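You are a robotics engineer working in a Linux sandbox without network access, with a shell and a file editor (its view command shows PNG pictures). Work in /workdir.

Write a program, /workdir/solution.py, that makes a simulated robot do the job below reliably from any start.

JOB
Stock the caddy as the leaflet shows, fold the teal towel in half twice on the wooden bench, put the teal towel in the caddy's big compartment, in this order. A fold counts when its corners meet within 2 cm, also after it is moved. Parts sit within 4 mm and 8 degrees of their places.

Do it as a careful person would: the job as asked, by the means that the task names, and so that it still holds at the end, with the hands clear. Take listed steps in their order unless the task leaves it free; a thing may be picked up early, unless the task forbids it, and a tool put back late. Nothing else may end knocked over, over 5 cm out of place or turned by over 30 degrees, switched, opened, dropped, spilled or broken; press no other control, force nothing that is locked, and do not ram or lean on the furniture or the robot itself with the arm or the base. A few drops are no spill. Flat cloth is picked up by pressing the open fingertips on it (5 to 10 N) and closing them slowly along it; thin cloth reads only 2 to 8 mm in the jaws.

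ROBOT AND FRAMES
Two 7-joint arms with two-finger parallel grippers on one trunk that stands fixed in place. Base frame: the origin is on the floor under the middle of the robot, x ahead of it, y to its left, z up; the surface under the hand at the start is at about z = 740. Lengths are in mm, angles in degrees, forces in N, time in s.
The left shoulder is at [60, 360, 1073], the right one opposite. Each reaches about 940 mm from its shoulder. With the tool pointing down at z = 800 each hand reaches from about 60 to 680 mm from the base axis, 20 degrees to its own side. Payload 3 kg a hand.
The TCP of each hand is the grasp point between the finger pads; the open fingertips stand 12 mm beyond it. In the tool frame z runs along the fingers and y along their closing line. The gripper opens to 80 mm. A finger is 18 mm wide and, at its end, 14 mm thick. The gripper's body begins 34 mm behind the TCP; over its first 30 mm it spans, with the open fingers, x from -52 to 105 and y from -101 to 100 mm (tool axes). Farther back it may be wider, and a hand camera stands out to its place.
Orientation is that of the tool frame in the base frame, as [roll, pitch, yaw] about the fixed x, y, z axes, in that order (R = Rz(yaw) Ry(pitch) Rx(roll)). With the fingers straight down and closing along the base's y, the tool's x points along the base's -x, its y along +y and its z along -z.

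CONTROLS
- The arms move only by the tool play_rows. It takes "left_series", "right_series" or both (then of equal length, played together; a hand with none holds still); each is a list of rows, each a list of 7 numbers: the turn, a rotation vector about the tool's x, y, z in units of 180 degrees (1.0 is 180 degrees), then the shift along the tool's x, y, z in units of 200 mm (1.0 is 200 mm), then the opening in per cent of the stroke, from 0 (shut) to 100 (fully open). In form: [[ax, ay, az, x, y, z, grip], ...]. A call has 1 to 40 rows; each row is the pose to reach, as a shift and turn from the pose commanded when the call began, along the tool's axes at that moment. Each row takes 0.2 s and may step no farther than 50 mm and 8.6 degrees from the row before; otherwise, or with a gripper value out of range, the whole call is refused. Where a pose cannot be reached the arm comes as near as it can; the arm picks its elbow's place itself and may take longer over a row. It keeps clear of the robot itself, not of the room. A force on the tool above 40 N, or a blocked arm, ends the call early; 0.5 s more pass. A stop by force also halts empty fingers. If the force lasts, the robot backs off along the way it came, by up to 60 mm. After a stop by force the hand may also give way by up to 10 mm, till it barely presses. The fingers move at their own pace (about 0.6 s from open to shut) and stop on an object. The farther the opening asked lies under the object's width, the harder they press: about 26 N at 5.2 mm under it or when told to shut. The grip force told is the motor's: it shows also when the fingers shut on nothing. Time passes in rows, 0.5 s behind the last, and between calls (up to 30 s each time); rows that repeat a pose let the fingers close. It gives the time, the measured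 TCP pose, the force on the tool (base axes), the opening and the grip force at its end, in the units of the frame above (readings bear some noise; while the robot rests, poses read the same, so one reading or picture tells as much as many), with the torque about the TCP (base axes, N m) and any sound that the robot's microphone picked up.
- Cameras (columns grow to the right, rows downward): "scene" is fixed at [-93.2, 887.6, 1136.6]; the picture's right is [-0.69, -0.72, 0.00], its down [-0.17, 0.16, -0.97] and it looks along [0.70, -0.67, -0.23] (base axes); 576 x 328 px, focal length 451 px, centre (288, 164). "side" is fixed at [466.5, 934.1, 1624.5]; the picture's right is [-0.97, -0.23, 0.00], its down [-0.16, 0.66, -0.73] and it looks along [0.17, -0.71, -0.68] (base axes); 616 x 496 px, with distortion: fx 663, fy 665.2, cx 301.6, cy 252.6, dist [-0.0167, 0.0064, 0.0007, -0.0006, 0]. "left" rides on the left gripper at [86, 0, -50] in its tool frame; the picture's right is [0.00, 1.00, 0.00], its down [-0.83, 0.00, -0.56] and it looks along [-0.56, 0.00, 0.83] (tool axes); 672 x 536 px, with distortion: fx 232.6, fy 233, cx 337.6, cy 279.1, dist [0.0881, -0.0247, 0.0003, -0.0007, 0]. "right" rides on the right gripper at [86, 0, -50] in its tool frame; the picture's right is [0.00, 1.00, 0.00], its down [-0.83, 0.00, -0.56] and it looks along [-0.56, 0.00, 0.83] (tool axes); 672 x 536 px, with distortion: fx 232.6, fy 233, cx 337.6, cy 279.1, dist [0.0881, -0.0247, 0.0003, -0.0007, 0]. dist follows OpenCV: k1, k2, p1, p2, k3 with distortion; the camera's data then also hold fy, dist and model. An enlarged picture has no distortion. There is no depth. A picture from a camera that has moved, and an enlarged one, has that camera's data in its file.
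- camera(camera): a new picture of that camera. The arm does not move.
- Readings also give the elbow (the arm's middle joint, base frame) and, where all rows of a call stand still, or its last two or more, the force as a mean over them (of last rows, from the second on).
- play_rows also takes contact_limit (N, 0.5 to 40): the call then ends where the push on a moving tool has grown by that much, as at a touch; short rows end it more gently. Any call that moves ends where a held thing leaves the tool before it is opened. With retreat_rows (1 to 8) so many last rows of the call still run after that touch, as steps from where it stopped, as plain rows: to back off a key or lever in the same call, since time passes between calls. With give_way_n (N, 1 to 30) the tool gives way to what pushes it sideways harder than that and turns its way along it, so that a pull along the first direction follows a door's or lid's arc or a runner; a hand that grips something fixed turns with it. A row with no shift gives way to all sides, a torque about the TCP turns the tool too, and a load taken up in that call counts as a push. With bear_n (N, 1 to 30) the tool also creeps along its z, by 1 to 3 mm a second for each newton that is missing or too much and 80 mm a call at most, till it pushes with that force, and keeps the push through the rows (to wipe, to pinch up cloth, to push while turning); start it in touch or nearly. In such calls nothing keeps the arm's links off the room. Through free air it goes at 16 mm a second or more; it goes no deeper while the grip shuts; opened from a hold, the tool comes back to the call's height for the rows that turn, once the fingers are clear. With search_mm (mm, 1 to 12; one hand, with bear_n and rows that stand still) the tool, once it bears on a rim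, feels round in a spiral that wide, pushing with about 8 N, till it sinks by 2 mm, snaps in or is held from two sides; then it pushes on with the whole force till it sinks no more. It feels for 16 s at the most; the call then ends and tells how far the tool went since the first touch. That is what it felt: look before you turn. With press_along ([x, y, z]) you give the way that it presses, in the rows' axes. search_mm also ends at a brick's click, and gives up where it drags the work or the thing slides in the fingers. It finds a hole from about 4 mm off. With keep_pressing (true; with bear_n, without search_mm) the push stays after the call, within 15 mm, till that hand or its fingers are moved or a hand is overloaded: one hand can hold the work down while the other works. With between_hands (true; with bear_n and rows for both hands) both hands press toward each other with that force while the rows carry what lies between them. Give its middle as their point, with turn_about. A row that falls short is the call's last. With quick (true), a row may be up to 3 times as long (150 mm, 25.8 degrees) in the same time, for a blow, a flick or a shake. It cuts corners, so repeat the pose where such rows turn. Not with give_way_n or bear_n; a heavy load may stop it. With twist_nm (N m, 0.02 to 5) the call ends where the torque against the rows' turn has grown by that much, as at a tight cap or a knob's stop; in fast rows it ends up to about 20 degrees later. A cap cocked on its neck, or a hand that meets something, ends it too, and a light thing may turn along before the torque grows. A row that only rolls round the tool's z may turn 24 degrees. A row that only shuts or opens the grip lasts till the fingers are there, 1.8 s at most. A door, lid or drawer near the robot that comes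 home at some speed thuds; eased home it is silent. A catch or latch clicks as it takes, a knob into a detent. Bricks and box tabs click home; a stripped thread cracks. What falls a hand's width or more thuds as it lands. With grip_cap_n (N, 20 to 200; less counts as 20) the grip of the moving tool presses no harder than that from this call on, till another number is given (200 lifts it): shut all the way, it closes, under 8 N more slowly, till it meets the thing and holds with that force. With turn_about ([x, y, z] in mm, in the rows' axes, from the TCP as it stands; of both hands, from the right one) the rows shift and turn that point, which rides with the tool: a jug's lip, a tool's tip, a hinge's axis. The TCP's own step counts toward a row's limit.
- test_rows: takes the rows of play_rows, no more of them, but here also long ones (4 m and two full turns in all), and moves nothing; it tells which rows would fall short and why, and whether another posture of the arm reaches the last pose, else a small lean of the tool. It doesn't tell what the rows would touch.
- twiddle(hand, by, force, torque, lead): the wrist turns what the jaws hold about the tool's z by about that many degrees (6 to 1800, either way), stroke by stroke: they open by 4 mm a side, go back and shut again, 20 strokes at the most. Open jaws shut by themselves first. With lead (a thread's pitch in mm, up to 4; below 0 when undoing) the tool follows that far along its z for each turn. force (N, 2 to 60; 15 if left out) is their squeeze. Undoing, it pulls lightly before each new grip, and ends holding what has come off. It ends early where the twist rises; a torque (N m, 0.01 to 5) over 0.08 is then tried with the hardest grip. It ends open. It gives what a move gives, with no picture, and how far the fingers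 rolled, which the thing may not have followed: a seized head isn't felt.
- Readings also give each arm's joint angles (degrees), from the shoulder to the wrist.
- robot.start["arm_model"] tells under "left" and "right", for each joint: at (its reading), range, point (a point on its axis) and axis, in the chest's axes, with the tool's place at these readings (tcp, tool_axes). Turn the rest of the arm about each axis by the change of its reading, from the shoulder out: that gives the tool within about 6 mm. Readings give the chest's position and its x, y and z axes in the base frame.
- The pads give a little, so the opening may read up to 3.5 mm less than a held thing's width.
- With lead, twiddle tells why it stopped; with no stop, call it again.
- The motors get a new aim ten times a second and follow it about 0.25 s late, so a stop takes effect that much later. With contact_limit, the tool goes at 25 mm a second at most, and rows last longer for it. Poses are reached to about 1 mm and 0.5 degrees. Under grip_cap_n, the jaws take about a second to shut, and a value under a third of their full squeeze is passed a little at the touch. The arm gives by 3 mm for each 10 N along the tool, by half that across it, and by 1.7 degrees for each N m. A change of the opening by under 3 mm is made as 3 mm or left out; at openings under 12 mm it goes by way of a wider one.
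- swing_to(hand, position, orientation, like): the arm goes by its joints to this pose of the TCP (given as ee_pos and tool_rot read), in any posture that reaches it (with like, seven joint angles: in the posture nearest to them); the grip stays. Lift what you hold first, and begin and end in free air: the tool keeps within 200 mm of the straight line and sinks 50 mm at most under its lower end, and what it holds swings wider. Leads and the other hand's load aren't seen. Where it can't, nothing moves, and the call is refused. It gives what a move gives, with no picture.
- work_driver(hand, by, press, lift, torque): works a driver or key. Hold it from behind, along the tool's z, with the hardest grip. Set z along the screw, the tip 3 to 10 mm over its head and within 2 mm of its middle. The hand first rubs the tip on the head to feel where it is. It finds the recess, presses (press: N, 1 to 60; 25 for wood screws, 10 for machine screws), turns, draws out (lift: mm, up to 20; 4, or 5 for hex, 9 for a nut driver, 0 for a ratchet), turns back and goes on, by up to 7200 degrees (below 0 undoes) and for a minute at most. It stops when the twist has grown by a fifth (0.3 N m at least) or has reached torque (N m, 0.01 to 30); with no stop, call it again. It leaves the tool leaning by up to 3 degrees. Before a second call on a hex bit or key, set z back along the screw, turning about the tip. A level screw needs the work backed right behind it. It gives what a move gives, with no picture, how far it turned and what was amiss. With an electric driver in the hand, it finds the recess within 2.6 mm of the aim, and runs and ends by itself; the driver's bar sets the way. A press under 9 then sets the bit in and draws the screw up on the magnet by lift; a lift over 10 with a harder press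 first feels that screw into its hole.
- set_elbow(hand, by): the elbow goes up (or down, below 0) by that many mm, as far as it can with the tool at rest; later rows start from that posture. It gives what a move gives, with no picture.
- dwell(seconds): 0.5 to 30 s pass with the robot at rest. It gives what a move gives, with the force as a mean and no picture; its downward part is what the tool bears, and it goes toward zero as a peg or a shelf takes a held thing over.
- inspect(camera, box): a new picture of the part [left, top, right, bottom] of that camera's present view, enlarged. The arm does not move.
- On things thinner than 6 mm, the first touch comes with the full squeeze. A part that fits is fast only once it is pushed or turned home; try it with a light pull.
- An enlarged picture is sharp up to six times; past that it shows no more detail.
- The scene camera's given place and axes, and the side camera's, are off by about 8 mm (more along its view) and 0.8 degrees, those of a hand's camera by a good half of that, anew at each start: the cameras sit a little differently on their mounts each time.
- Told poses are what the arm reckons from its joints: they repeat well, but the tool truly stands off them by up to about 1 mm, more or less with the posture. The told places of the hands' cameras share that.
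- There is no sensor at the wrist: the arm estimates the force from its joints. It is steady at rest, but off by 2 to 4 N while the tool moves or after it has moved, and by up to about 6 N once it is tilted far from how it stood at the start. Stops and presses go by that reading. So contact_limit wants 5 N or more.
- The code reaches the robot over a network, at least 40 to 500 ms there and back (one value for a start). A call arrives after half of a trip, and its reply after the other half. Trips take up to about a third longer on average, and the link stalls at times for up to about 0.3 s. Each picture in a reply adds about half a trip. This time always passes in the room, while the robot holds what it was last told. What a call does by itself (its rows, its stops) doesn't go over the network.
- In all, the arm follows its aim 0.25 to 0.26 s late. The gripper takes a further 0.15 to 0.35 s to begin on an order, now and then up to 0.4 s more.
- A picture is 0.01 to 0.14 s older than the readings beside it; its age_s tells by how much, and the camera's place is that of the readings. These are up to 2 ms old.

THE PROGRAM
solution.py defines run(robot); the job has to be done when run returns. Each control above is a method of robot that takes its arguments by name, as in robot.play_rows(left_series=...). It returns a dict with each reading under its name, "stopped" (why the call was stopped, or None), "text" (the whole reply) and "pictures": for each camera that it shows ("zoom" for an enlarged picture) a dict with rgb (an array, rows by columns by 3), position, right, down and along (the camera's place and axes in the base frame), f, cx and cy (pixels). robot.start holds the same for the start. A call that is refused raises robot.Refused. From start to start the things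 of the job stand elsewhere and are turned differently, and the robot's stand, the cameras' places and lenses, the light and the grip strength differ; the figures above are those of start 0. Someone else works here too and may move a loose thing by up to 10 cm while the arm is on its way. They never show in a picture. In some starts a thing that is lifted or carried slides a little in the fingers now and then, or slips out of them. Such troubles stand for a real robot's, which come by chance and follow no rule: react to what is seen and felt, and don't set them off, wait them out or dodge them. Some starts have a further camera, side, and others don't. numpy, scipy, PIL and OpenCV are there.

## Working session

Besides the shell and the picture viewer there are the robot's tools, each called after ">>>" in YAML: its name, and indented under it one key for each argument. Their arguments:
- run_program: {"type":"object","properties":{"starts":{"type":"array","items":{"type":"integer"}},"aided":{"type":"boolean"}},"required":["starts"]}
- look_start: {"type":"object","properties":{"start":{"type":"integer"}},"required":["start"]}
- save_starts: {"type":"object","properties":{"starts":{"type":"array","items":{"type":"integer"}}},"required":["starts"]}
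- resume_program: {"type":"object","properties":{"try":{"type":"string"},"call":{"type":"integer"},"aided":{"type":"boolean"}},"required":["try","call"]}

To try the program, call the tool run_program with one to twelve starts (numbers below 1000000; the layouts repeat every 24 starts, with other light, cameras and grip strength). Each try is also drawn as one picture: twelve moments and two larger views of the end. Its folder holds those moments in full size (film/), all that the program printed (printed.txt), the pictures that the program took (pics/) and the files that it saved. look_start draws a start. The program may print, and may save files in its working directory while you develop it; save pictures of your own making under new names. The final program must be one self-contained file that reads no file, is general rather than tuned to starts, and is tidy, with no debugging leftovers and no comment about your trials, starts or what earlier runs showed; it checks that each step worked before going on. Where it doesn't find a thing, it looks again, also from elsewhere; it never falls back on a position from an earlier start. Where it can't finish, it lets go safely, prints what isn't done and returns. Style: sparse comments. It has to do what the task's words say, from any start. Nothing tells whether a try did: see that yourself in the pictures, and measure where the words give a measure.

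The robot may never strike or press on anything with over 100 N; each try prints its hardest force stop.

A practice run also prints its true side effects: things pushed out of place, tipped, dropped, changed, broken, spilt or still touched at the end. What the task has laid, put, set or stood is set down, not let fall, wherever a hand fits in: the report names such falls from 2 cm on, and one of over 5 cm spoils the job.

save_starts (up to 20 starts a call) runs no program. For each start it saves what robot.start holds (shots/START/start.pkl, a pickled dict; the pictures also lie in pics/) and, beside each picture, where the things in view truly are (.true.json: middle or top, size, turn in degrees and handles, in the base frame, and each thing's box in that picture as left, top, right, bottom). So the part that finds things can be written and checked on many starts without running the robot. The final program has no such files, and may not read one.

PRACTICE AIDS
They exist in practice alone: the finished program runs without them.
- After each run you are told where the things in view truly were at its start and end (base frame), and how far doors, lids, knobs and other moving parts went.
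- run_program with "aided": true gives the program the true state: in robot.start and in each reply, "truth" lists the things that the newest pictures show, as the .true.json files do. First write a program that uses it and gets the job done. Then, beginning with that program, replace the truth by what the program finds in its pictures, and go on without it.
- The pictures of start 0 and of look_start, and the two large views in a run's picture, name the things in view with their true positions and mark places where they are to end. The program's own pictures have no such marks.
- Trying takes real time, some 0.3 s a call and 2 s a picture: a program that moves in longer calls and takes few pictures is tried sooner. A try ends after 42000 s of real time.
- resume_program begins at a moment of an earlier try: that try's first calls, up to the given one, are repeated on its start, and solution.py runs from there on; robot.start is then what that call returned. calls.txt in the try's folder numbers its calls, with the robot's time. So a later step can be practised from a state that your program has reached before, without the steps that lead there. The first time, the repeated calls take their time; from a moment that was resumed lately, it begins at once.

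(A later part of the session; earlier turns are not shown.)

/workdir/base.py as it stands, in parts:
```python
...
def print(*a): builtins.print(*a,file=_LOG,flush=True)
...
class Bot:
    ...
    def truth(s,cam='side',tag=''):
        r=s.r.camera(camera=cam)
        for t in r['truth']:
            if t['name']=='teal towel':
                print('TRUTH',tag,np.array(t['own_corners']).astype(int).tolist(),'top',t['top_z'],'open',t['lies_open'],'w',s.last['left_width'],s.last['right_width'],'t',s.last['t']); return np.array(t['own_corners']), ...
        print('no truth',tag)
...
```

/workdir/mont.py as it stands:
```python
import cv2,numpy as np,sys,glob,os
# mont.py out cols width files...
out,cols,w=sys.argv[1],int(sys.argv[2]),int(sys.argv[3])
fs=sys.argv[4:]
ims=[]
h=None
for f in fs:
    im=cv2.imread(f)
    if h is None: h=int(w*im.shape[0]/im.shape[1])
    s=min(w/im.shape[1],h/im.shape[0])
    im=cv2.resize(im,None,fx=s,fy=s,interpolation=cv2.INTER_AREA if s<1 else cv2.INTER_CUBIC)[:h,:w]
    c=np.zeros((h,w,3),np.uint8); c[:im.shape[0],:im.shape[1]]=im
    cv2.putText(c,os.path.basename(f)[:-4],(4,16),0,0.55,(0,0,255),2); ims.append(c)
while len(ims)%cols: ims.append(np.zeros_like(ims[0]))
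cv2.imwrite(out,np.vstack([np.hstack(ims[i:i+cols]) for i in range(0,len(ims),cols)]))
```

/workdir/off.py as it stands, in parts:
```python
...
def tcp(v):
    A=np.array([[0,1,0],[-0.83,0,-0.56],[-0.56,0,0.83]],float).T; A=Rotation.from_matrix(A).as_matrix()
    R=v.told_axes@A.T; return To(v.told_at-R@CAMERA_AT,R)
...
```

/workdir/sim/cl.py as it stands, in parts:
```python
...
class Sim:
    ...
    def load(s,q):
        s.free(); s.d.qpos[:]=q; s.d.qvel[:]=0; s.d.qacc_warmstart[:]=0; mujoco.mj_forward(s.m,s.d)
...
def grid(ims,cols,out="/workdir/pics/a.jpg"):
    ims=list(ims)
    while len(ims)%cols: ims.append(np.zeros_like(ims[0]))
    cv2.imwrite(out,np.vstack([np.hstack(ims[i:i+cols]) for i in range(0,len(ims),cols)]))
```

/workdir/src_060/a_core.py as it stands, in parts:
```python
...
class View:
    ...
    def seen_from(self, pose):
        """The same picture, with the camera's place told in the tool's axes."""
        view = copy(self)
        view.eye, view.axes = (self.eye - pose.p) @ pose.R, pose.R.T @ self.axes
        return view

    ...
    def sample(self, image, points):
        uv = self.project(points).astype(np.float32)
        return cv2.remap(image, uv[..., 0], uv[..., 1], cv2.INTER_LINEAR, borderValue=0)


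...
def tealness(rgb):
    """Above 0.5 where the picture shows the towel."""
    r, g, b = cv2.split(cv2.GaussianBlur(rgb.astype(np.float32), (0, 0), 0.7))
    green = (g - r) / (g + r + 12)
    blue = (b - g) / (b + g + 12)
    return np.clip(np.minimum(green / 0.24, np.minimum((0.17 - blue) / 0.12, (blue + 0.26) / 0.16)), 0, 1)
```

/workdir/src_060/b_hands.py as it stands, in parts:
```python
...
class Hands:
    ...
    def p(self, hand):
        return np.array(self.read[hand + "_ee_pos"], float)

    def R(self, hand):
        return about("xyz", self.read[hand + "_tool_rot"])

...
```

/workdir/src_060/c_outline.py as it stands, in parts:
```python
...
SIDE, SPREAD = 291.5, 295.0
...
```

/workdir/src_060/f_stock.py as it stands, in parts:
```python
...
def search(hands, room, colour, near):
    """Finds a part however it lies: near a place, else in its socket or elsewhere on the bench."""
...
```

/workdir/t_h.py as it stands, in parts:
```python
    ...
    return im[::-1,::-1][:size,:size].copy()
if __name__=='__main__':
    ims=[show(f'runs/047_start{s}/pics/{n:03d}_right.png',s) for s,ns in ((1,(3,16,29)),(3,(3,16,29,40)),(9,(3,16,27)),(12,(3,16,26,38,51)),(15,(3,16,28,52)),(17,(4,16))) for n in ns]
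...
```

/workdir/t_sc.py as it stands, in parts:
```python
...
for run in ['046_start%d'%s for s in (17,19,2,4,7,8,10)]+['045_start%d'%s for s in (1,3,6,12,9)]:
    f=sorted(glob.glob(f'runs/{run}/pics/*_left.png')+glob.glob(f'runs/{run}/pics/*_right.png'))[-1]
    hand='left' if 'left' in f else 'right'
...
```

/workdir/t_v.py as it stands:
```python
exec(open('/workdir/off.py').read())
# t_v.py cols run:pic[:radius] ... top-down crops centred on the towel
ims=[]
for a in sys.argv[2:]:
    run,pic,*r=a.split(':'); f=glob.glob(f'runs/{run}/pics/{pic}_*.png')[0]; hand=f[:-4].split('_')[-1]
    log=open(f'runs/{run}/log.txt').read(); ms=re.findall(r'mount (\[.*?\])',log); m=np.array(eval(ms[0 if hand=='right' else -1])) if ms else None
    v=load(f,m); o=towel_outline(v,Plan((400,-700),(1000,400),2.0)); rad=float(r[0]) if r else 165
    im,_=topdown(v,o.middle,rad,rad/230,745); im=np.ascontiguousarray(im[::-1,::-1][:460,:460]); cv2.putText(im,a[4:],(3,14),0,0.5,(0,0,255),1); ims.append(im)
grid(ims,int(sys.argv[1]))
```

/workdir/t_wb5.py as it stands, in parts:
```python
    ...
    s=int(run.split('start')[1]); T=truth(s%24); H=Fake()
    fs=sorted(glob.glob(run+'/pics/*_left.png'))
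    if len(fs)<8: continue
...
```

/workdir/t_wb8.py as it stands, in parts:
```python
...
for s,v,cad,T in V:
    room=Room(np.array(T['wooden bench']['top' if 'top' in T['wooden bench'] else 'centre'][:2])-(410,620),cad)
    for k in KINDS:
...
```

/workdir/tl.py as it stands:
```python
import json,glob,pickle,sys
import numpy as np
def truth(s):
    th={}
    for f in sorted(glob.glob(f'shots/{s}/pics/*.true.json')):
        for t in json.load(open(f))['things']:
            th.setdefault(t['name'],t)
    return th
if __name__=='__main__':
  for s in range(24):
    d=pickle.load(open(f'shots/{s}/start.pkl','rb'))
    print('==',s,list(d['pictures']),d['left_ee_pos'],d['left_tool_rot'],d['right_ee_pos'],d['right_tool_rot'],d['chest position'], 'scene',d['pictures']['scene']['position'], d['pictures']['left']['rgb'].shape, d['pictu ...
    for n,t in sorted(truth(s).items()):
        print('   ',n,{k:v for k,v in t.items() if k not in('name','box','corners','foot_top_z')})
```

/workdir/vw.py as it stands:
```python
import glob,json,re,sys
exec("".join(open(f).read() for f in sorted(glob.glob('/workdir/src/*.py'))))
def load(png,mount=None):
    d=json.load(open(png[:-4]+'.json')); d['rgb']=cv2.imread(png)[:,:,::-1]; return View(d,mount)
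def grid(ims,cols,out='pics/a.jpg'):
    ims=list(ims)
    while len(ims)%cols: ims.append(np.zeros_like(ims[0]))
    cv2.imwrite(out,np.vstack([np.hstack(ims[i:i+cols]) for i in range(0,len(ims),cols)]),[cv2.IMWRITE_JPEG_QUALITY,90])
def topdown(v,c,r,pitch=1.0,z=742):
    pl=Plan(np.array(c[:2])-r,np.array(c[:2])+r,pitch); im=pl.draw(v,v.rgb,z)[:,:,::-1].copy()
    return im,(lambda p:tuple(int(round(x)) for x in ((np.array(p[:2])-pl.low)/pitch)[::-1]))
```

View /workdir/pics/a.jpg

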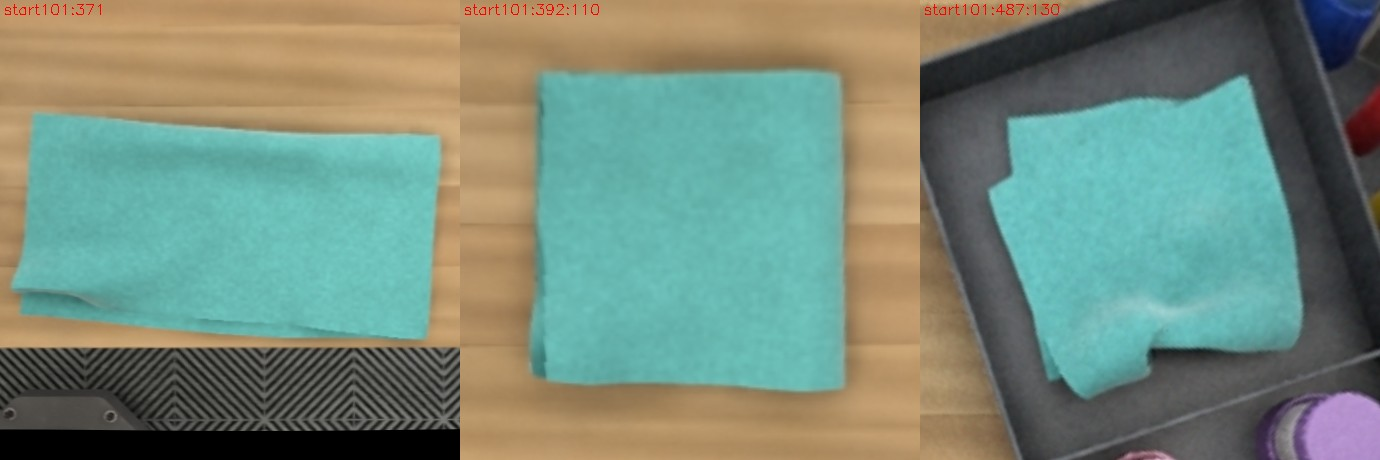

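```bash
cd /workdir && cat > hem_pics.py <<'EOF'
exec(open('/workdir/off.py').read())
# pictures taken at the hem look, with the true corners
def hems(pat):
    for run in sorted(glob.glob(pat)):
        L=open(run+'/log.txt').read().splitlines(); idx=[i for i,l in enumerate(L) if ' hem ' in l]
        if not idx: continue
        ms=re.findall(r'mount (\[.*?\])','\n'.join(L)); M=dict(right=np.array(eval(ms[0])),left=np.array(eval(ms[-1])))
        s=int(run.split('start')[1]); b=truth(s%24)['wooden bench']
        fs=sorted(glob.glob(run+'/pics/*_left.png')+glob.glob(run+'/pics/*_right.png'))
        vs=[]
        for f in fs:
            d=json.load(open(f[:-4]+'.json')); h=f[:-4].split('_')[-1]; P=tcp(load(f))
            if 800<P.p[2]<885 and abs(P.R[2,1])>0.3 and P.R[0,2]>0.25 and P.p[0]>590 and abs(P.R[1,0])>0.7: vs.append((h,f,P))
        yield run,M,vs,[l for l in L[idx[0]-2:idx[0]] if 'TRUTH' in l]
if __name__=='__main__':
    ims=[]
    for run,M,vs,T in hems('runs/060_start1[01][179]'):
        print(run,[(h,f[-14:]) for h,f,P in vs])
        for h,f,P in vs[:2]:
            im=cv2.resize(cv2.imread(f),(448,357)); cv2.putText(im,run[-3:]+h,(3,14),0,0.5,(0,0,255),1); ims.append(im)
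    grid(ims[:8],4)
EOF
python3 hem_pics.py
```

```text
runs/060_start101 [('left', 's/361_left.png'), ('right', '/362_right.png')]
runs/060_start107 [('left', 's/260_left.png'), ('right', '/261_right.png')]
runs/060_start109 [('left', 's/361_left.png'), ('right', '/362_right.png')]
runs/060_start111 [('left', 's/303_left.png'), ('right', '/304_right.png')]
runs/060_start119 [('left', 's/251_left.png'), ('right', '/252_right.png')]
```

View /workdir/pics/a.jpg

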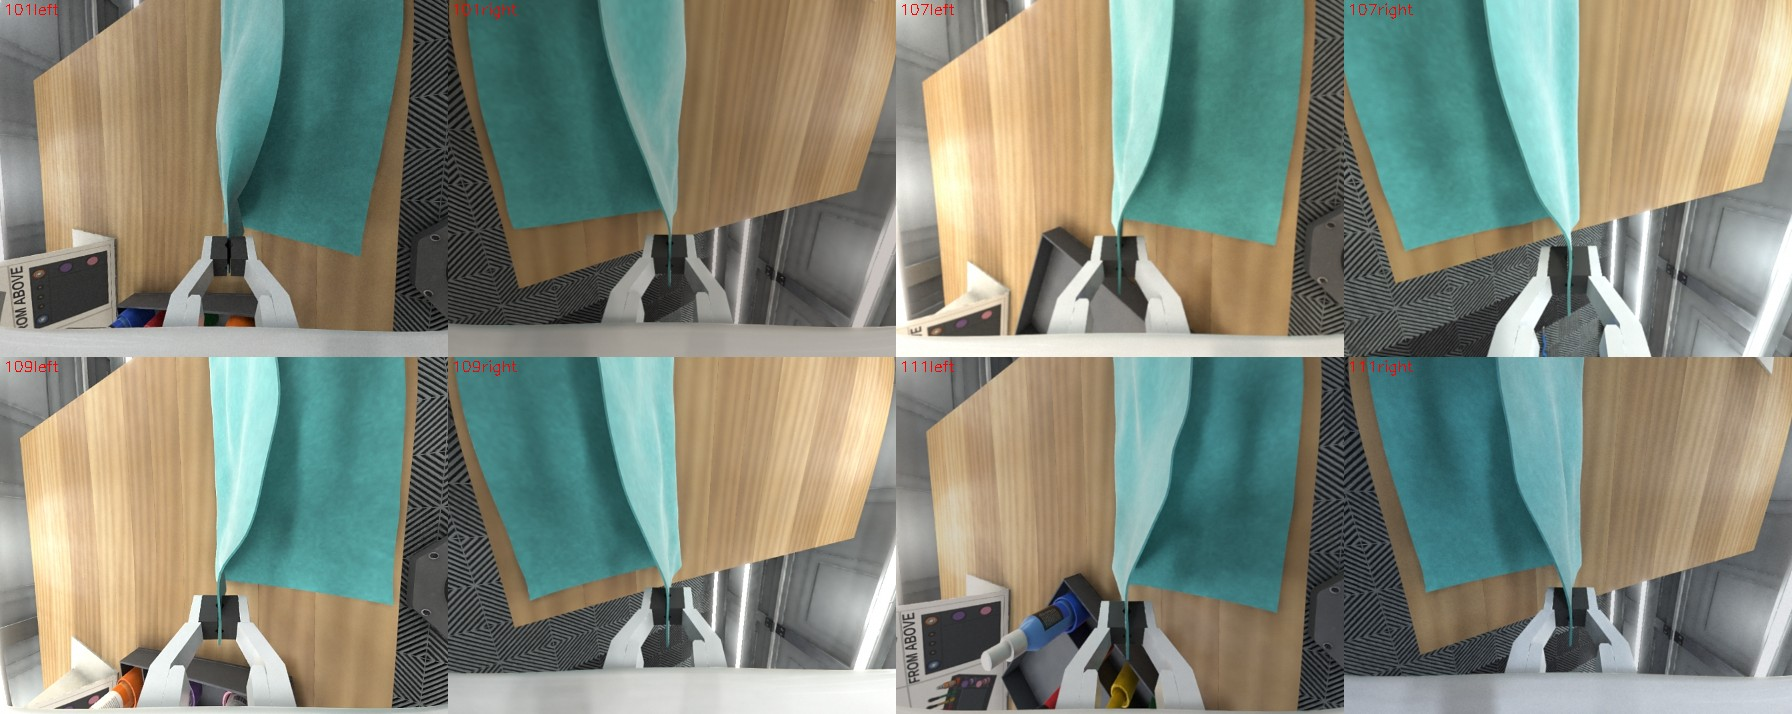

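```bash
cd /workdir && cat > t_g.py <<'EOF'
__name__='x'
exec(open('/workdir/hem_pics.py').read())
for run,M,vs,T in list(hems('runs/060_*'))+list(hems('runs/056_*')):
    s=int(run.split('start')[1]); L=open(run+'/log.txt').read()
    c=np.array(eval(re.search(r'(\[\[.*\]\])',T[0]).group(1)),float)
    b=truth(s%24)['wooden bench']; out=[]
    # corner offset: from the start truth
    for h,f,P in vs[:2]:
        v=load(f,M[h]); w=v.seen_from(P)
        zs=np.arange(14,-40,-0.5); pts=np.array([[(0,y,z) for y in np.arange(-6,6.1,.3)] for z in zs])
        t=w.sample(tealness(v.rgb),pts).max(1)
        on=np.flatnonzero(t>0.35); end=zs[on[-1]] if len(on) else 99
        hi=c[np.argsort(-c[:,2])[:2]]; k=hi[hi[:,1].argmax() if h=='left' else hi[:,1].argmin()]
        tip=(118,838) if '060_' in run else (145,850)
        out.append('%s gauge %5.1f fill %.2f true %5.1f (%d,%d)'%(h[0],end,(t[:on[-1]+1]>0.35).mean() if len(on) else 0,np.hypot(k[0]-tip[0],k[2]-tip[1]),k[0]-tip[0],k[2]-tip[1]))
    sp=re.search(r'(\[\[.*\]\]).*\n.*towel .* (\[\S*\]) True\n.*SPREAD',L); cs=np.array(eval(sp.group(1))); near=cs[np.argsort(cs[:,0])[:2]]; near=near[np.argsort(-near[:,1])]
    after=np.array(eval(re.search(r'FOLD1\n.*(\[\[.*\]\])',L).group(1))); ci=np.argsort(-c[:,2]); err=[]
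    for side in (1,-1):
        a=max(ci[:2],key=lambda i:side*c[i,1]); bb=max(ci[2:],key=lambda i:side*c[i,1]); err.append((after[a]-after[bb])[:2].tolist())
    print(s,*out,'over',sp.group(2),near[:,[0,2]].tolist(),'err',err)
EOF
python3 t_g.py; grep -A8 " stow " runs/060_start96/log.txt | cut -c1-170; python3 t_v.py 3 060_start96:330:110 060_start96:352:130; python3 mont.py pics/b.jpg 3 460 runs/060_start96/pics/343_left.png runs/060_start96/pics/346_left.png pics/a.jpg; python3 -c "
import cv2,numpy as np
a=cv2.imread('pics/a.jpg');b=cv2.imread('pics/b.jpg');b=cv2.resize(b[:,:920],(1154,460));cv2.imwrite('pics/a.jpg',np.hstack([a[:,:920],b]))"
```

```text
101 l gauge -28.0 fill 0.34 true   6.3 (2,-6) r gauge -15.5 fill 1.00 true  21.0 (-9,19) over [22.1,18.4] [[-12, 725], [-17, 731]] err [[17, -2], [-1, 2]]
107 l gauge -16.5 fill 1.00 true  22.8 (-11,20) r gauge -16.5 fill 1.00 true  25.9 (-12,23) over [17.9,19.1] [[-17, 731], [-17, 731]] err [[1, 0], [0, 4]]
109 l gauge -10.5 fill 1.00 true  22.5 (-12,19) r gauge -25.5 fill 1.00 true  25.1 (-12,22) over [18.1,19.3] [[-18, 735], [-18, 730]] err [[0, -7], [0, -2]]
111 l gauge -15.5 fill 1.00 true  25.5 (-11,23) r gauge -19.0 fill 1.00 true  27.3 (-13,24) over [21.9,20.3] [[-17, 733], [-17, 727]] err [[-2, -2], [-1, 2]]
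114 l gauge -18.0 fill 1.00 true  23.7 (-11,21) r gauge -19.5 fill 1.00 true  29.5 (-12,27) over [17.7,19] [[-15, 733], [-17, 729]] err [[-2, 6], [0, 2]]
115 l gauge -29.5 fill 0.73 true  25.1 (-12,22) r gauge -19.0 fill 1.00 true  27.7 (-12,25) over [19.3,21] [[-18, 733], [-18, 726]] err [[-2, -1], [0, 0]]
116 l gauge -11.0 fill 1.00 true  22.4 (-10,20) r gauge -15.0 fill 1.00 true  21.0 (-9,19) over [17.7,17.4] [[-15, 734], [-15, 733]] err [[-1, -4], [-1, 0]]
118 l gauge  -6.0 fill 1.00 true  12.5 (-11,6) r gauge -29.5 fill 0.84 true  23.7 (-11,21) over [21.6,20.5] [[-12, 725], [-16, 729]] err [[5, -4], [-4, -2]]
119 l gauge -20.5 fill 1.00 true  30.4 (-14,27) r gauge -20.0 fill 1.00 true  29.5 (-12,27) over [20.8,21.1] [[-20, 730], [-18, 727]] err [[-4, 4], [-1, 2]]
96 l gauge -16.0 fill 1.00 true  28.2 (-13,25) r gauge -20.5 fill 1.00 true  27.3 (-13,24) over [21.9,20] [[-20, 732], [-19, 728]] err [[-2, -3], [0, 1]]
99 l gauge -30.0 fill 0.62 true  30.0 (-13,27) r gauge -14.5 fill 1.00 true  25.1 (-12,22) over [24.7,17.1] [[-18, 730], [-13, 730]] err [[-2, -7], [-1, 9]]
49 l gauge -19.0 fill 0.78 true  23.9 (-13,20) r gauge -21.0 fill 1.00 true  26.1 (-14,22) over [19,20.6] [[-19, 734], [-16, 728]] err [[0, -5], [-1, -1]]
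52 l gauge  -7.0 fill 0.65 true  14.4 (-8,12) r gauge -16.0 fill 1.00 true  23.3 (-10,21) over [16.5,19.3] [[-15, 731], [-13, 730]] err [[20, 0], [-1, 2]]
54 l gauge -11.0 fill 1.00 true  26.4 (-13,23) r gauge -19.5 fill 1.00 true  24.2 (-12,21) over [23.9,15] [[-20, 734], [-13, 729]] err [[3, 0], [-4, 2]]
55 l gauge -17.0 fill 1.00 true  23.9 (-13,20) r gauge -31.0 fill 0.84 true  28.3 (-15,24) over [17.9,19.3] [[-15, 729], [-17, 730]] err [[-1, 0], [-2, 1]]
56 l gauge -14.5 fill 1.00 true  25.2 (-14,21) r gauge -19.5 fill 1.00 true  25.6 (-13,22) over [20.8,20] [[-18, 733], [-17, 728]] err [[2, -3], [-2, 1]]
57 l gauge -16.0 fill 1.00 true  28.7 (-14,25) r gauge -21.0 fill 1.00 true  25.1 (-12,22) over [20.9,22.7] [[-21, 733], [-17, 729]] err [[-2, -3], [0, 1]]
58 l gauge -20.0 fill 1.00 true  28.7 (-14,25) r gauge -18.5 fill 1.00 true  26.8 (-12,24) over [21.2,17.7] [[-20, 730], [-15, 728]] err [[-1, 5], [-1, 3]]
60 l gauge -13.0 fill 1.00 true  22.0 (-11,19) r gauge -20.0 fill 1.00 true  28.7 (-14,25) over [19.2,24.7] [[-17, 733], [-19, 725]] err [[0, -7], [3, -2]]
62 l gauge -19.5 fill 1.00 true  27.8 (-14,24) r gauge -15.0 fill 1.00 true  24.2 (-12,21) over [19.1,17.8] [[-17, 729], [-18, 731]] err [[0, 0], [-1, 5]]
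293 478.4 stow left 0 11.7 [710,185,779] 0.0 0.3 0.3
295 488.9   TRUTH left [[125,319,741],[114,324,747],[125,321,745],[122,321,742]] top 755.0 open 0.27
295 488.9 as before left 279 100.0
297 495.0 held [4.6] [1.9,-0.7,3.1]
300 505.3   TRUTH left [[163,397,954],[136,377,960],[144,372,953],[156,382,956]] top 1110.0 open 0.08
300 505.3 over caddy [-0.8,-1.4] 19.6 3.8
303 514.7   TRUTH left [[227,537,745],[199,538,750],[211,533,749],[221,536,746]] top 813.0 open 0.21
308 526.5   TRUTH left [[227,537,745],[204,541,750],[212,533,748],[221,536,746]] top 767.0 open 0.28
308 526.5 in compartment [-94.6,-82.6] [50.7,64.3] [144,143] 22.6
```

View /workdir/pics/a.jpg

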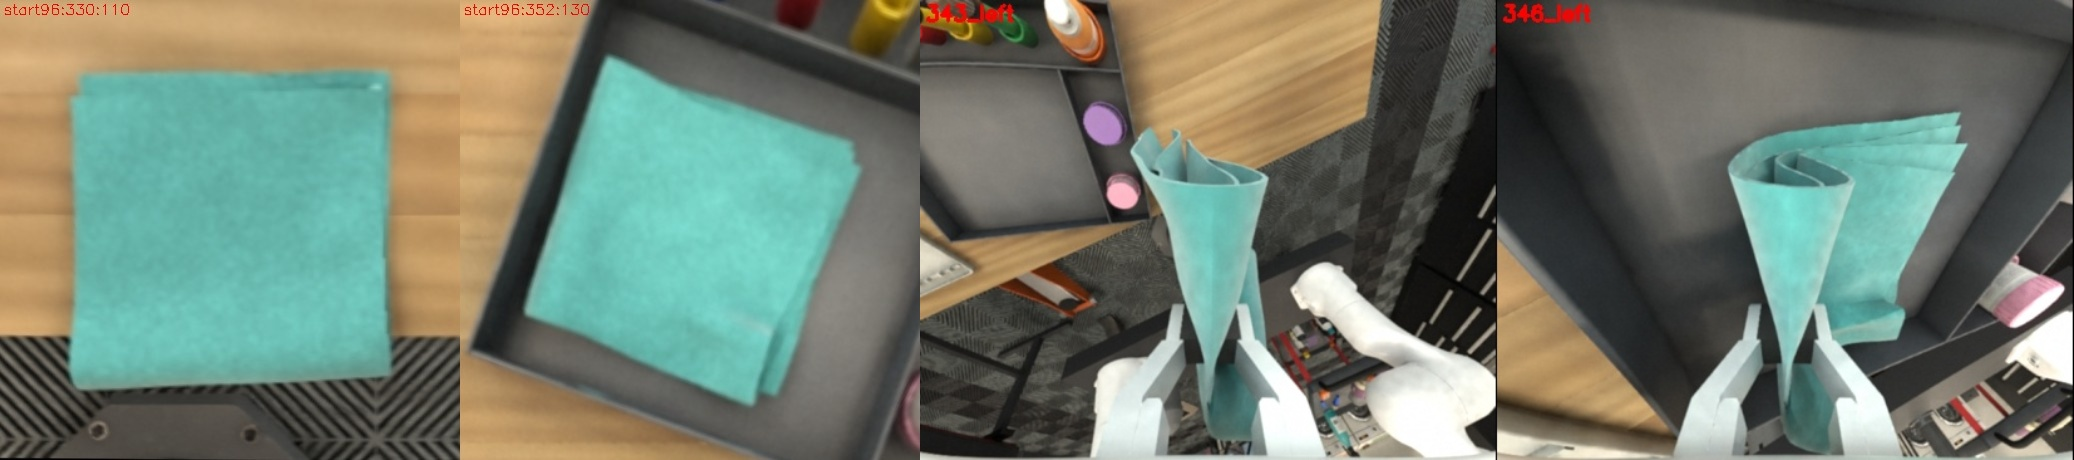

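```bash
cd /workdir && cat > signed.py <<'EOF'
import re,sys,glob,numpy as np
def tr(l):
    m=re.search(r'TRUTH \w+ (\[\[.*\]\])',l); return np.array(eval(m.group(1)),float) if m else None
for f in sys.argv[1:]:
    L=open(f+'/log.txt').read().splitlines()
    def last(key): 
        i=[k for k,l in enumerate(L) if key in l]; return i[-1] if i else None
    s,f2,st=last('SPREAD'),last('FOLD2'),last(' stow ')
    if st is None: continue
    before=lambda i:next(tr(l) for l in L[i::-1] if tr(l) is not None); after=lambda i:next(tr(l) for l in L[i:] if tr(l) is not None)
    c=before(s); o=np.argsort(c[:,0]); near=sorted(o[:2],key=lambda i:-c[i,1]); far=sorted(o[2:],key=lambda i:-c[i,1])
    order=[far[0],near[0],near[1],far[1]]
    def show(c,ang):
        u=np.array([np.cos(np.radians(ang)),np.sin(np.radians(ang))]); v=np.array([u[1],-u[0]]); d=c[order]-c[order[0]]
        return ' '.join('%3d/%3d'%(x[:2]@u,x[:2]@v) for x in d[1:])+' z%2d'%np.ptp(c[:,2])
    w=L[st].split(); hand=w[3]; 
    cad=[l for l in L if ' stow ' in l][-1]
    import json,pickle
    sys.path.insert(0,'.'); from tl import truth
    yaw=truth(int(f.split('start')[1])%24)['grey caddy']['yaw']; rel=float(w[7])
    end=before(len(L)-1)
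    held=[l for l in L[st:] if ' held ' in l][-1].split()[3]
    print('%4s'%f.split('start')[1],'F2',show(after(f2),90),'| pre',show(before(st),0 if hand=='left' else 90),'|',hand[0],'t%3s'%w[4],'side%5d'%rel,'z',w[6].split(',')[-1][:-1],held,'| end',show(end,yaw+rel))
EOF
python3 signed.py runs/060_* runs/056_*
```

```text
 101 F2  -3/ 19  -3/  5 -12/  4 z30 | pre  -3/ 21   0/  6 -10/  3 z20 | r t-18 side  168 z 782 [6.7] | end   7/-33   8/-39 -28/-53 z 3
 107 F2  -1/  0   1/  2  -1/  0 z 4 | pre   0/  1   1/  2  -1/  0 z 4 | r t-18 side -180 z 797 [6.6] | end   4/  0   4/  0  -1/-10 z 5
 109 F2  -6/  2  10/ -2  -2/ -6 z 5 | pre  -6/  1  10/ -2  -2/ -6 z 5 | l t  0 side    0 z 779 [6.5] | end   1/  8   9/  2  -4/ -1 z 4
 111 F2  -2/ -1   5/  0  -8/ -2 z 4 | pre  -2/ -1   5/  0  -8/ -2 z 3 | r t  0 side  180 z 780 [6.6] | end   6/  2  11/  2   0/ -2 z 5
 114 F2   6/ -2   6/ -2   0/ -6 z 4 | pre   5/ -2   6/ -2   0/ -6 z 4 | r t  0 side -180 z 780 [4.9] | end   8/  0   9/  0   0/ -8 z 5
 115 F2   0/ -2   3/ -2  -3/  2 z 8 | pre   0/ -1   2/ -2  -4/ -3 z 5 | l t  0 side -180 z 780 [6.2] | end   7/  5   9/  3   3/  3 z 5
 116 F2  -4/  0   6/  0 -76/ 71 z12 | pre  -4/ -2   7/ -2 -74/ 72 z10 | l t  0 side -180 z 780 [7.2] | end   8/  8  11/  5   0/  0 z 5
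 118 F2  -4/  3   0/  0  -8/  2 z 6 | pre  -3/  4   1/  0  -8/  2 z 6 | l t  0 side    0 z 779 [4.6] | end   2/  7   5/  3   0/  8 z 5
 119 F2   3/ -4   6/ -2  -2/ -5 z 5 | pre   4/ -3   7/ -2  -2/ -5 z 5 | r t-18 side  180 z 797 [6.2] | end   7/ -3   8/ -3   0/ -8 z 4
  96 F2  -3/ -1   0/ -2 -10/ -5 z 5 | pre  -3/ -2   0/ -2 -11/ -5 z 6 | l t  0 side    0 z 779 [4.6] | end   2/  5   8/ 12   4/ 22 z 5
  99 F2  -7/ -1   3/  1  -7/ -3 z 4 | pre  -6/ -1   3/  0  -7/ -5 z 4 | r t-18 side -180 z 797 [6.4] | end   1/  5   8/  6   0/  4 z 3
  49 F2  -4/  0  -2/  0 -13/ -1 z 4 | pre  -5/  1  -3/  1 -14/ -2 z 4 | l t 15 side  180 z 797 [4.7] | end   6/  6   8/  3   1/  2 z 4
  52 F2  -1/ 20 -12/  8 -18/  8 z 5 | pre   0/ 20 -12/  8 -18/  8 z 4 | r t-18 side -180 z 797 [3.4] | end   1/ 17   1/ 15 -34/ -4 z 5
  54 F2   0/  4   4/ -2  -2/  0 z 4 | pre   2/  4   4/ -2  -2/  0 z 5 | l t  0 side -180 z 780 [6.3] | end   5/  7   8/  1   2/  0 z 5
  55 F2   0/ -1   7/ -1   1/  0 z 7 | pre   0/ -1   7/ -1   0/  0 z 7 | l t  0 side    0 z 779 [4.5] | end   3/  0   6/  0   0/ -1 z 8
  56 F2  -2/  1   0/  1 -11/  0 z 6 | pre  -2/  1  -1/  0 -11/ -1 z 6 | r t-18 side    0 z 781 [4.5] | end   6/  6   7/  2   1/  0 z 7
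  57 F2  -3/ -1   5/  0  -3/ -1 z 6 | pre  -3/ -2   4/  2  -4/ -2 z 6 | l t  0 side -180 z 780 [5] | end   5/  2   6/  0   0/ -2 z 6
  58 F2   5/ -1   7/  0   0/ -1 z 6 | pre   5/ -1   6/  0   0/ -1 z 6 | r t-18 side    0 z 781 [4.4] | end   8/  3  10/  3   4/  1 z 6
  60 F2  -6/  0   3/ -1  -7/ -6 z 5 | pre  -6/  1   2/ -1  -7/ -5 z 5 | l t  0 side -180 z 780 [6.5] | end   2/  6   6/  1   1/  1 z 5
  62 F2   1/  0  -4/  0  -8/ -1 z 4 | pre   1/  0  -4/ -1  -8/ -2 z 5 | r t-18 side    0 z 781 [6.1] | end   4/ -2   4/ -2  -1/ -6 z 5
```

```bash
cd /workdir && for r in runs/060_* runs/056_*; do echo -n "${r##*start}: "; grep -E "over caddy" $r/log.txt | awk '{printf "%s ",$NF}'; echo -n " slides: "; grep " follow " $r/log.txt | awk '{gsub(/[\[\]]/,"",$4); split($4,a,","); d=sqrt(a[1]^2+a[3]^2); if(d>4) printf "%d ",d}'; echo; done; grep -v " test " runs/060_start96/log.txt | awk '$1>=88 && $1<=125' | grep -v -E "spotted|TRUE" | cut -c1-170
```

```text
101: 4.2  slides: 
107: 4.4  slides: 
109: 3.6  slides: 
111: 3.7  slides: 5 
112:  slides: 
114: 3.8  slides: 
115: 4.6  slides: 
116: 4.3  slides: 
118: 4.2  slides: 
119: 4.0  slides: 7 
96: 3.8  slides: 
99: 4.3  slides: 
49: 4.0  slides: 4 
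50:  slides: 
52: 3.2  slides: 
54: 4.4  slides: 4 
55: 3.9  slides: 4 
56: 4.0  slides: 
57: 4.0  slides: 
58: 4.2  slides: 22 
60: 4.7  slides: 5 
62: 4.0  slides: 
65:  slides: 8 
69:  slides: 
 89 157.0 follow [-0.2,0,-0.3] swing 0.3 clar 24.6
 89 157.0 caddy [-0.6,-0.3] -0.3 aim [0,-0.1,-0.2] 65.9 miss [-1.8,-0.4,-28.8]
 91 161.5 sunk 30.8 of 30.0 [3,-2.7,1.7] [-21.3,78.9,58.6,90,11.6,-22,-76.3]
 92 161.5 follow [-0.5,0,-0.1] swing 0.2 clar 28.5
 92 161.5 verify [-0.2,-0.4,0.1]
 97 169.7 in place? red [-0.6,0.4,0] 21.6 6.7
 97 169.7 STOCKED red
 99 169.7 transfer left orange 12.7 refused 0 grasp [859,418,845] [-13.9,15] 0.0 place [770,-45,846] [15.3,15]
101 174.1 before grasp [858,418,743] [-0.9,0.2,0] clarity 19.8 like 8.8
104 178.1 stopped stopped in row 2 (left hand): the force on the tool passed its limit at 40 N (the readings are from after the stop); the commanded pose is now the measu
104 178.1 holds 22.0 [0.8,-0.3,4.1]
106 178.1 hover [15.3,15.6] early 0.0 merit 11.5
108 184.1 follow [0,0,0] swing 0.0 clar 35.2
108 184.1 caddy [-0.1,0.3] -0.0 aim [0,-0.1,-0.1] 50.9 miss [-0.6,0.4,-28.1]
110 189.6 sunk 40.7 of 40.0 [0,-1.1,-0.2] [43.8,63.4,-21.5,58,9.2,50.4,45.6]
111 189.6 follow [0,0,0] swing 0.0 clar 34.7
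111 189.6 verify [-0.3,-0.4,0.3]
116 197.8 in place? orange [-1.5,-0.5,0] 16.4 4.0
116 197.8 STOCKED orange
118 197.8 transfer left blue 13.6 refused 0 grasp [859,349,845] [-18.8,15] 0.0 place [843,159,846] [-59.4,15]
120 203.1 before grasp [858,350,743] [-0.7,0.3,0] clarity 19.1 like 6.3
123 207.8 holds 22.4 [0.6,-0.3,3.4]
125 207.8 hover [-59.4,15.4] early 0.0 merit 13.6
```

```bash
cd /workdir && grep -v " test " runs/060_start112/log.txt | grep -v -E "spotted|guess|votes|marks|mount" | cut -c1-165 | head -48; cat runs/060_*/log.txt | awk '$3=="transfer"{split($12,a,","); t=a[2]; sub(/\]/,"",t)} $3=="holds" && $4>20 && $4<24{split($5,b,","); z=b[3]; sub(/\]/,"",z); printf "%s:%s ",t,z}' | tr ' ' '\n' | sort -n | tr '\n' ' '
```

```text
 27  55.0 outlooks [6.2,6.3,6.4] pull 0
 29  55.0 transfer left green 9.2 refused 0 grasp [654,325,762] [-0.4,-28] 0.0 place [761,85,833] [-57.4,62]
 31  65.4 before grasp [576,325,758] [0.4,-0.5,0] clarity 27.0 like 10.0
 34  71.5 holds 11.8 [-0.5,-0.1,-0.1]
 36  71.5 hover [-57.4,62.1] early 10.0 merit 9.5
 37  78.5 stopped stopped in row 27 (left hand): the held thing left the tool; the commanded pose is now the measured one
 50 101.7 located green from [761,88] at [808,42,770] [3.6,-9.3,0.1] 40.0
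 58 127.2 located green from [826,-4] at [809,43,768] [3.6,-9.3,0.2] 36.1
 60 127.2 transfer left green -5.9 refused 0 grasp [837,-31,773] [-68.7,22.2] 17.6 place [701,-60,762] [0,20]
 63 142.0 transfer right green -5.4 refused 0 grasp [837,-31,773] [111,-1] -17.6 place [701,-60,757] [180,-0]
 65 142.0 transfer left green -5.9 refused 0 grasp [837,-31,773] [-68.7,22.2] 17.6 place [700,-58,759] [45,20]
 67 142.0 transfer left green 2.4 refused 0 grasp [700,-58,760] [45,-28] 0.0 place [761,84,833] [-57.5,62]
 69 149.0 before grasp [809,43,768] [0.3,-0.2,0] clarity 25.4 like 10.0
 72 154.9 holds 11.5 [-0.3,-0.1,-0.1]
 74 154.9 hover [45,20] early 3.7 merit 1.7
 75 157.0 stopped stopped in row 4 (left hand): the held thing left the tool; the commanded pose is now the measured one
 88 183.1 located green from [837,-31] at [817,47,768] [1.1,-9.9,0.2] 35.3
 91 197.7 transfer right green -4.7 refused 0 grasp [825,-31,773] [-83.7,-27.4] 8.9 place [761,85,833] [50.4,62]
 93 204.3 before grasp [817,47,768] [0.6,-0.1,0] clarity 29.8 like 10.0
 95 207.5 stopped stopped in row 3 (right hand): the force on the tool changed by as much as was asked; the commanded pose now lies on the row's line, as far along a
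 95 207.5 MISSED 23.7 [-2.1,-0.4,19.9]
112 242.1 located green from [823,-31] at [818,47,769] [1.1,-9.9,0.2] 36.3
115 256.6 transfer right green -5.5 refused 0 grasp [826,-31,774] [96.5,-1] -17.6 place [702,-60,757] [180,-0]
117 256.6 transfer right green -5.5 refused 0 grasp [826,-31,774] [96.5,-1] -17.6 place [701,-58,757] [225,-0]
119 256.6 transfer left green 1.8 refused 0 grasp [701,-58,760] [45,-28] 0.0 place [762,85,833] [-57.4,62]
121 263.4 before grasp [818,49,769] [0.2,1.6,0] clarity 28.0 like 10.0
123 266.4 stopped stopped in row 3 (right hand): the force on the tool changed by as much as was asked; the commanded pose now lies on the row's line, as far along a
123 266.4 MISSED 24.1 [-6.3,-1.3,18.6]
128 280.5 swing left [-30,-26,0,148,-0,58,-30] None
141 306.4 located green from [820,-31] at [819,48,769] [1.1,-9.9,0.2] 35.5
143 318.5 swing left [-30,-26,0,148,0,58,-30] None
144 320.1 swing right [7,-31,-36,147,-20,61,-14] None
157 343.7 located green from [819,48] at [819,48,768] [1.1,-9.9,0.2] 35.8
159 356.0 swing left [-30,-26,-0,148,-0,57,-30] None
160 356.9 swing right [6,-31,-34,147,-19,60,-15] None
173 380.6 located green from [819,48] at [818,48,769] [1.1,-9.9,0.2] 35.9
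173 380.6 Traceback (most recent call last):
  File "solution.py", line 2070, in run
    steps[0][1](hands, room)
    ~~~~~~~~~~~^^^^^^^^^^^^^
  File "solution.py", line 1494, in stock_caddy
    seat(hands, room, colour)
    ~~~~^^^^^^^^^^^^^^^^^^^^^
  File "solution.py", line 1460, in seat
    raise Failed(f"the {colour} {KINDS[colour].name} is not in its socket")
<run_path>.Failed: the green brush is not in its socket

174 389.1 GAPS [51,71,93,133,181,221]
:-0.6 :-0.8 :0 :0 :0 :0.1 :0.4 :0.9 :1 :1.7 :2.2 :2.5 :2.5 :2.7 :2.8 :2.9 :3 :3.1 :3.2 :3.2 :3.3 :3.3 :3.4 :4 :4.1 :4.1 :4.2 :4.9 :5.3 
```

```bash
cd /workdir && ls runs/060_start112/pics/*.png | sed 's/.*\///' | tr '\n' ' ' | cut -c1-1200
```

```text
000_left.png 000_right.png 000_scene.png 000_side.png 002_left.png 006_right.png 009_right.png 011_right.png 014_right.png 018_left.png 021_left.png 023_left.png 026_left.png 030_right.png 035_left.png 040_left.png 045_left.png 050_left.png 054_left.png 057_left.png 059_left.png 062_left.png 064_left.png 067_left.png 069_left.png 071_left.png 074_left.png 087_left.png 092_left.png 097_left.png 100_left.png 103_left.png 105_left.png 107_left.png 110_left.png 116_right.png 126_left.png 129_left.png 131_left.png 134_left.png 136_left.png 138_left.png 148_right.png 158_left.png 161_left.png 164_left.png 166_left.png 168_left.png 170_left.png 176_left.png 179_left.png 182_left.png 184_left.png 186_left.png 188_left.png 194_left.png 197_left.png 199_left.png 202_left.png 204_left.png 206_left.png 
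```

```bash
cd /workdir && python3 mont.py pics/a.jpg 3 600 runs/060_start112/pics/{071_left,116_right,204_left}.png
```

```text
(no output)
```

View /workdir/pics/a.jpg

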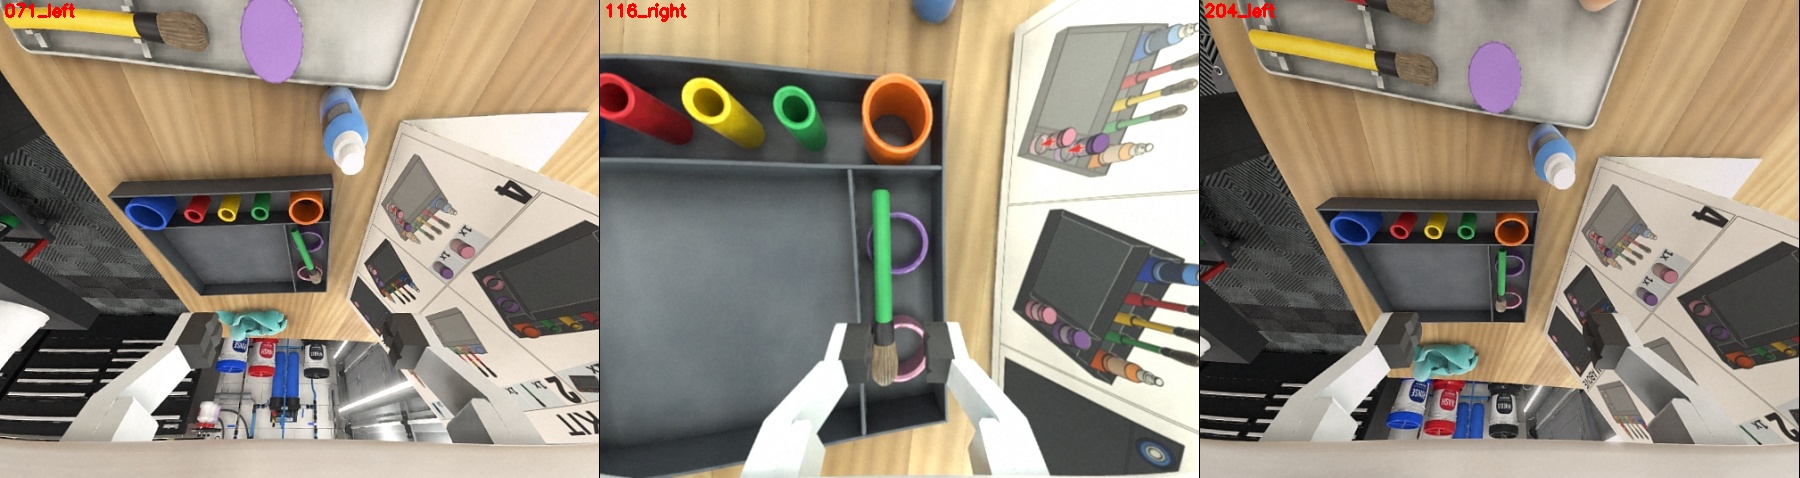

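```bash
cd /workdir && for r in runs/04[2-6]_* runs/051_* runs/05[678]_* runs/060_*; do awk -v r=${r##*start} '$3=="transfer"{c=$5} $3=="DROP"{d=$1} /left the tool/ && $1!=d && $1>d+3 && $1>last+3{last=$1; printf "%s %s call %s row %s; ", r, c, $1, $7; want=1} $3=="located" && want{print $8,$9; want=0} END{if(want)print ""}' $r/log.txt; done; for s in 111 116; do grep -v " test " runs/060_start$s/log.txt | grep -B3 -A1 -E "MISSED|located" | grep -v -E "spotted|guess|votes|marks|mount|^--" | cut -c1-150 | head -12; done
```

```text
3 red call 45 row 7; 
1 blue call 107 row 4; 1 pink call 183 row 18; 
15 red call 34 row 7; 15 red call 49 row 4; 15 pink call 211 row 31; 
47 red call 37 row 1; 
50 green call 44 row 26; 
58 orange call 101 row 4; 
65 orange call 101 row 4; 65 pink call 176 row 1; 
69 purple call 165 row 21; 
1 red call 50 row 7; 1 orange call 165 row 20; 
76 red call 37 row 36; [614,-18,744] [0,0,10]
76 orange call 283 row 9; [754,-45,762] [0.4,10,0.2]
76 purple call 452 row 5; [678,112,783] [1.4,9.8,-1.6]
78 purple call 630 row 17; [717,111,743] [0,0,10]
84 green call 111 row 5; [573,424,760] [10,0,-0.1]
84 green call 140 row 1; [654,-7,744] [0,0,10]
84 orange call 314 row 28; [570,115,778] [4.1,-9.1,0.8]
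89 purple call 562 row 5; [696,-28,756] [0.1,-2,9.8]
89 pink call 639 row 4; [874,289,760] [9.9,-1.1,0.3]
89 pink call 703 row 4; [892,291,761] [10,-0.3,0.3]
89 pink call 741 row 4; [876,283,760] [10,0.1,0.4]
93 red call 250 row 14; [678,-20,751] [7.1,7,0.2]
93 pink call 1079 row 18; [593,78,781] [-9.4,-3.1,-1.1]
101 orange call 146 row 4; [819,390,743] [0,0,10]
101 orange call 169 row 4; [822,394,743] [0,0,10]
109 blue call 113 row 4; [865,346,743] [0,0,10]
109 purple call 155 row 7; [839,344,765] [9.9,-1.2,0.2]
112 green call 37 row 27; [808,42,770] [3.6,-9.3,0.1]
112 green call 75 row 4; [817,47,768] [1.1,-9.9,0.2]
99 green call 84 row 6; [573,376,760] [10,-0.1,-0.1]
124 230.1 located blue from [860,200] at [859,201,743] [0,0,10] 31.0
126 230.1 transfer left blue 13.6 refused 0 grasp [859,201,845] [-2.3,15] 0.0 place [721,-70,846] [-87.1,15]
 87 157.4 STOCKED green
 89 157.4 transfer left blue 12.7 refused 0 grasp [857,398,845] [47.7,42] 0.0 place [897,184,846] [-56.9,42]
 91 162.9 before grasp [858,401,743] [0.5,2.5,0] clarity 19.9 like 9.4
 94 167.5 MISSED 23.5 [0.4,0.5,3.4]
110 194.0 located blue from [857,400] at [858,400,743] [0,0,10] 29.5
112 194.0 transfer left blue 9.7 refused 0 grasp [858,400,845] [11.9,42] 0.0 place [897,183,846] [-57,42]
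114 213.3 before grasp [858,401,743] [-0.4,0.9,0] clarity 24.5 like 10.0
117 218.2 MISSED 23.8 [0.3,-0.1,3]
133 243.5 located blue from [858,401] at [859,401,743] [0,0,10] 30.0
137 243.5 transfer left blue 9.8 refused 1 grasp [859,401,845] [74.9,52] 0.0 place [897,183,846] [-47.9,52]
```

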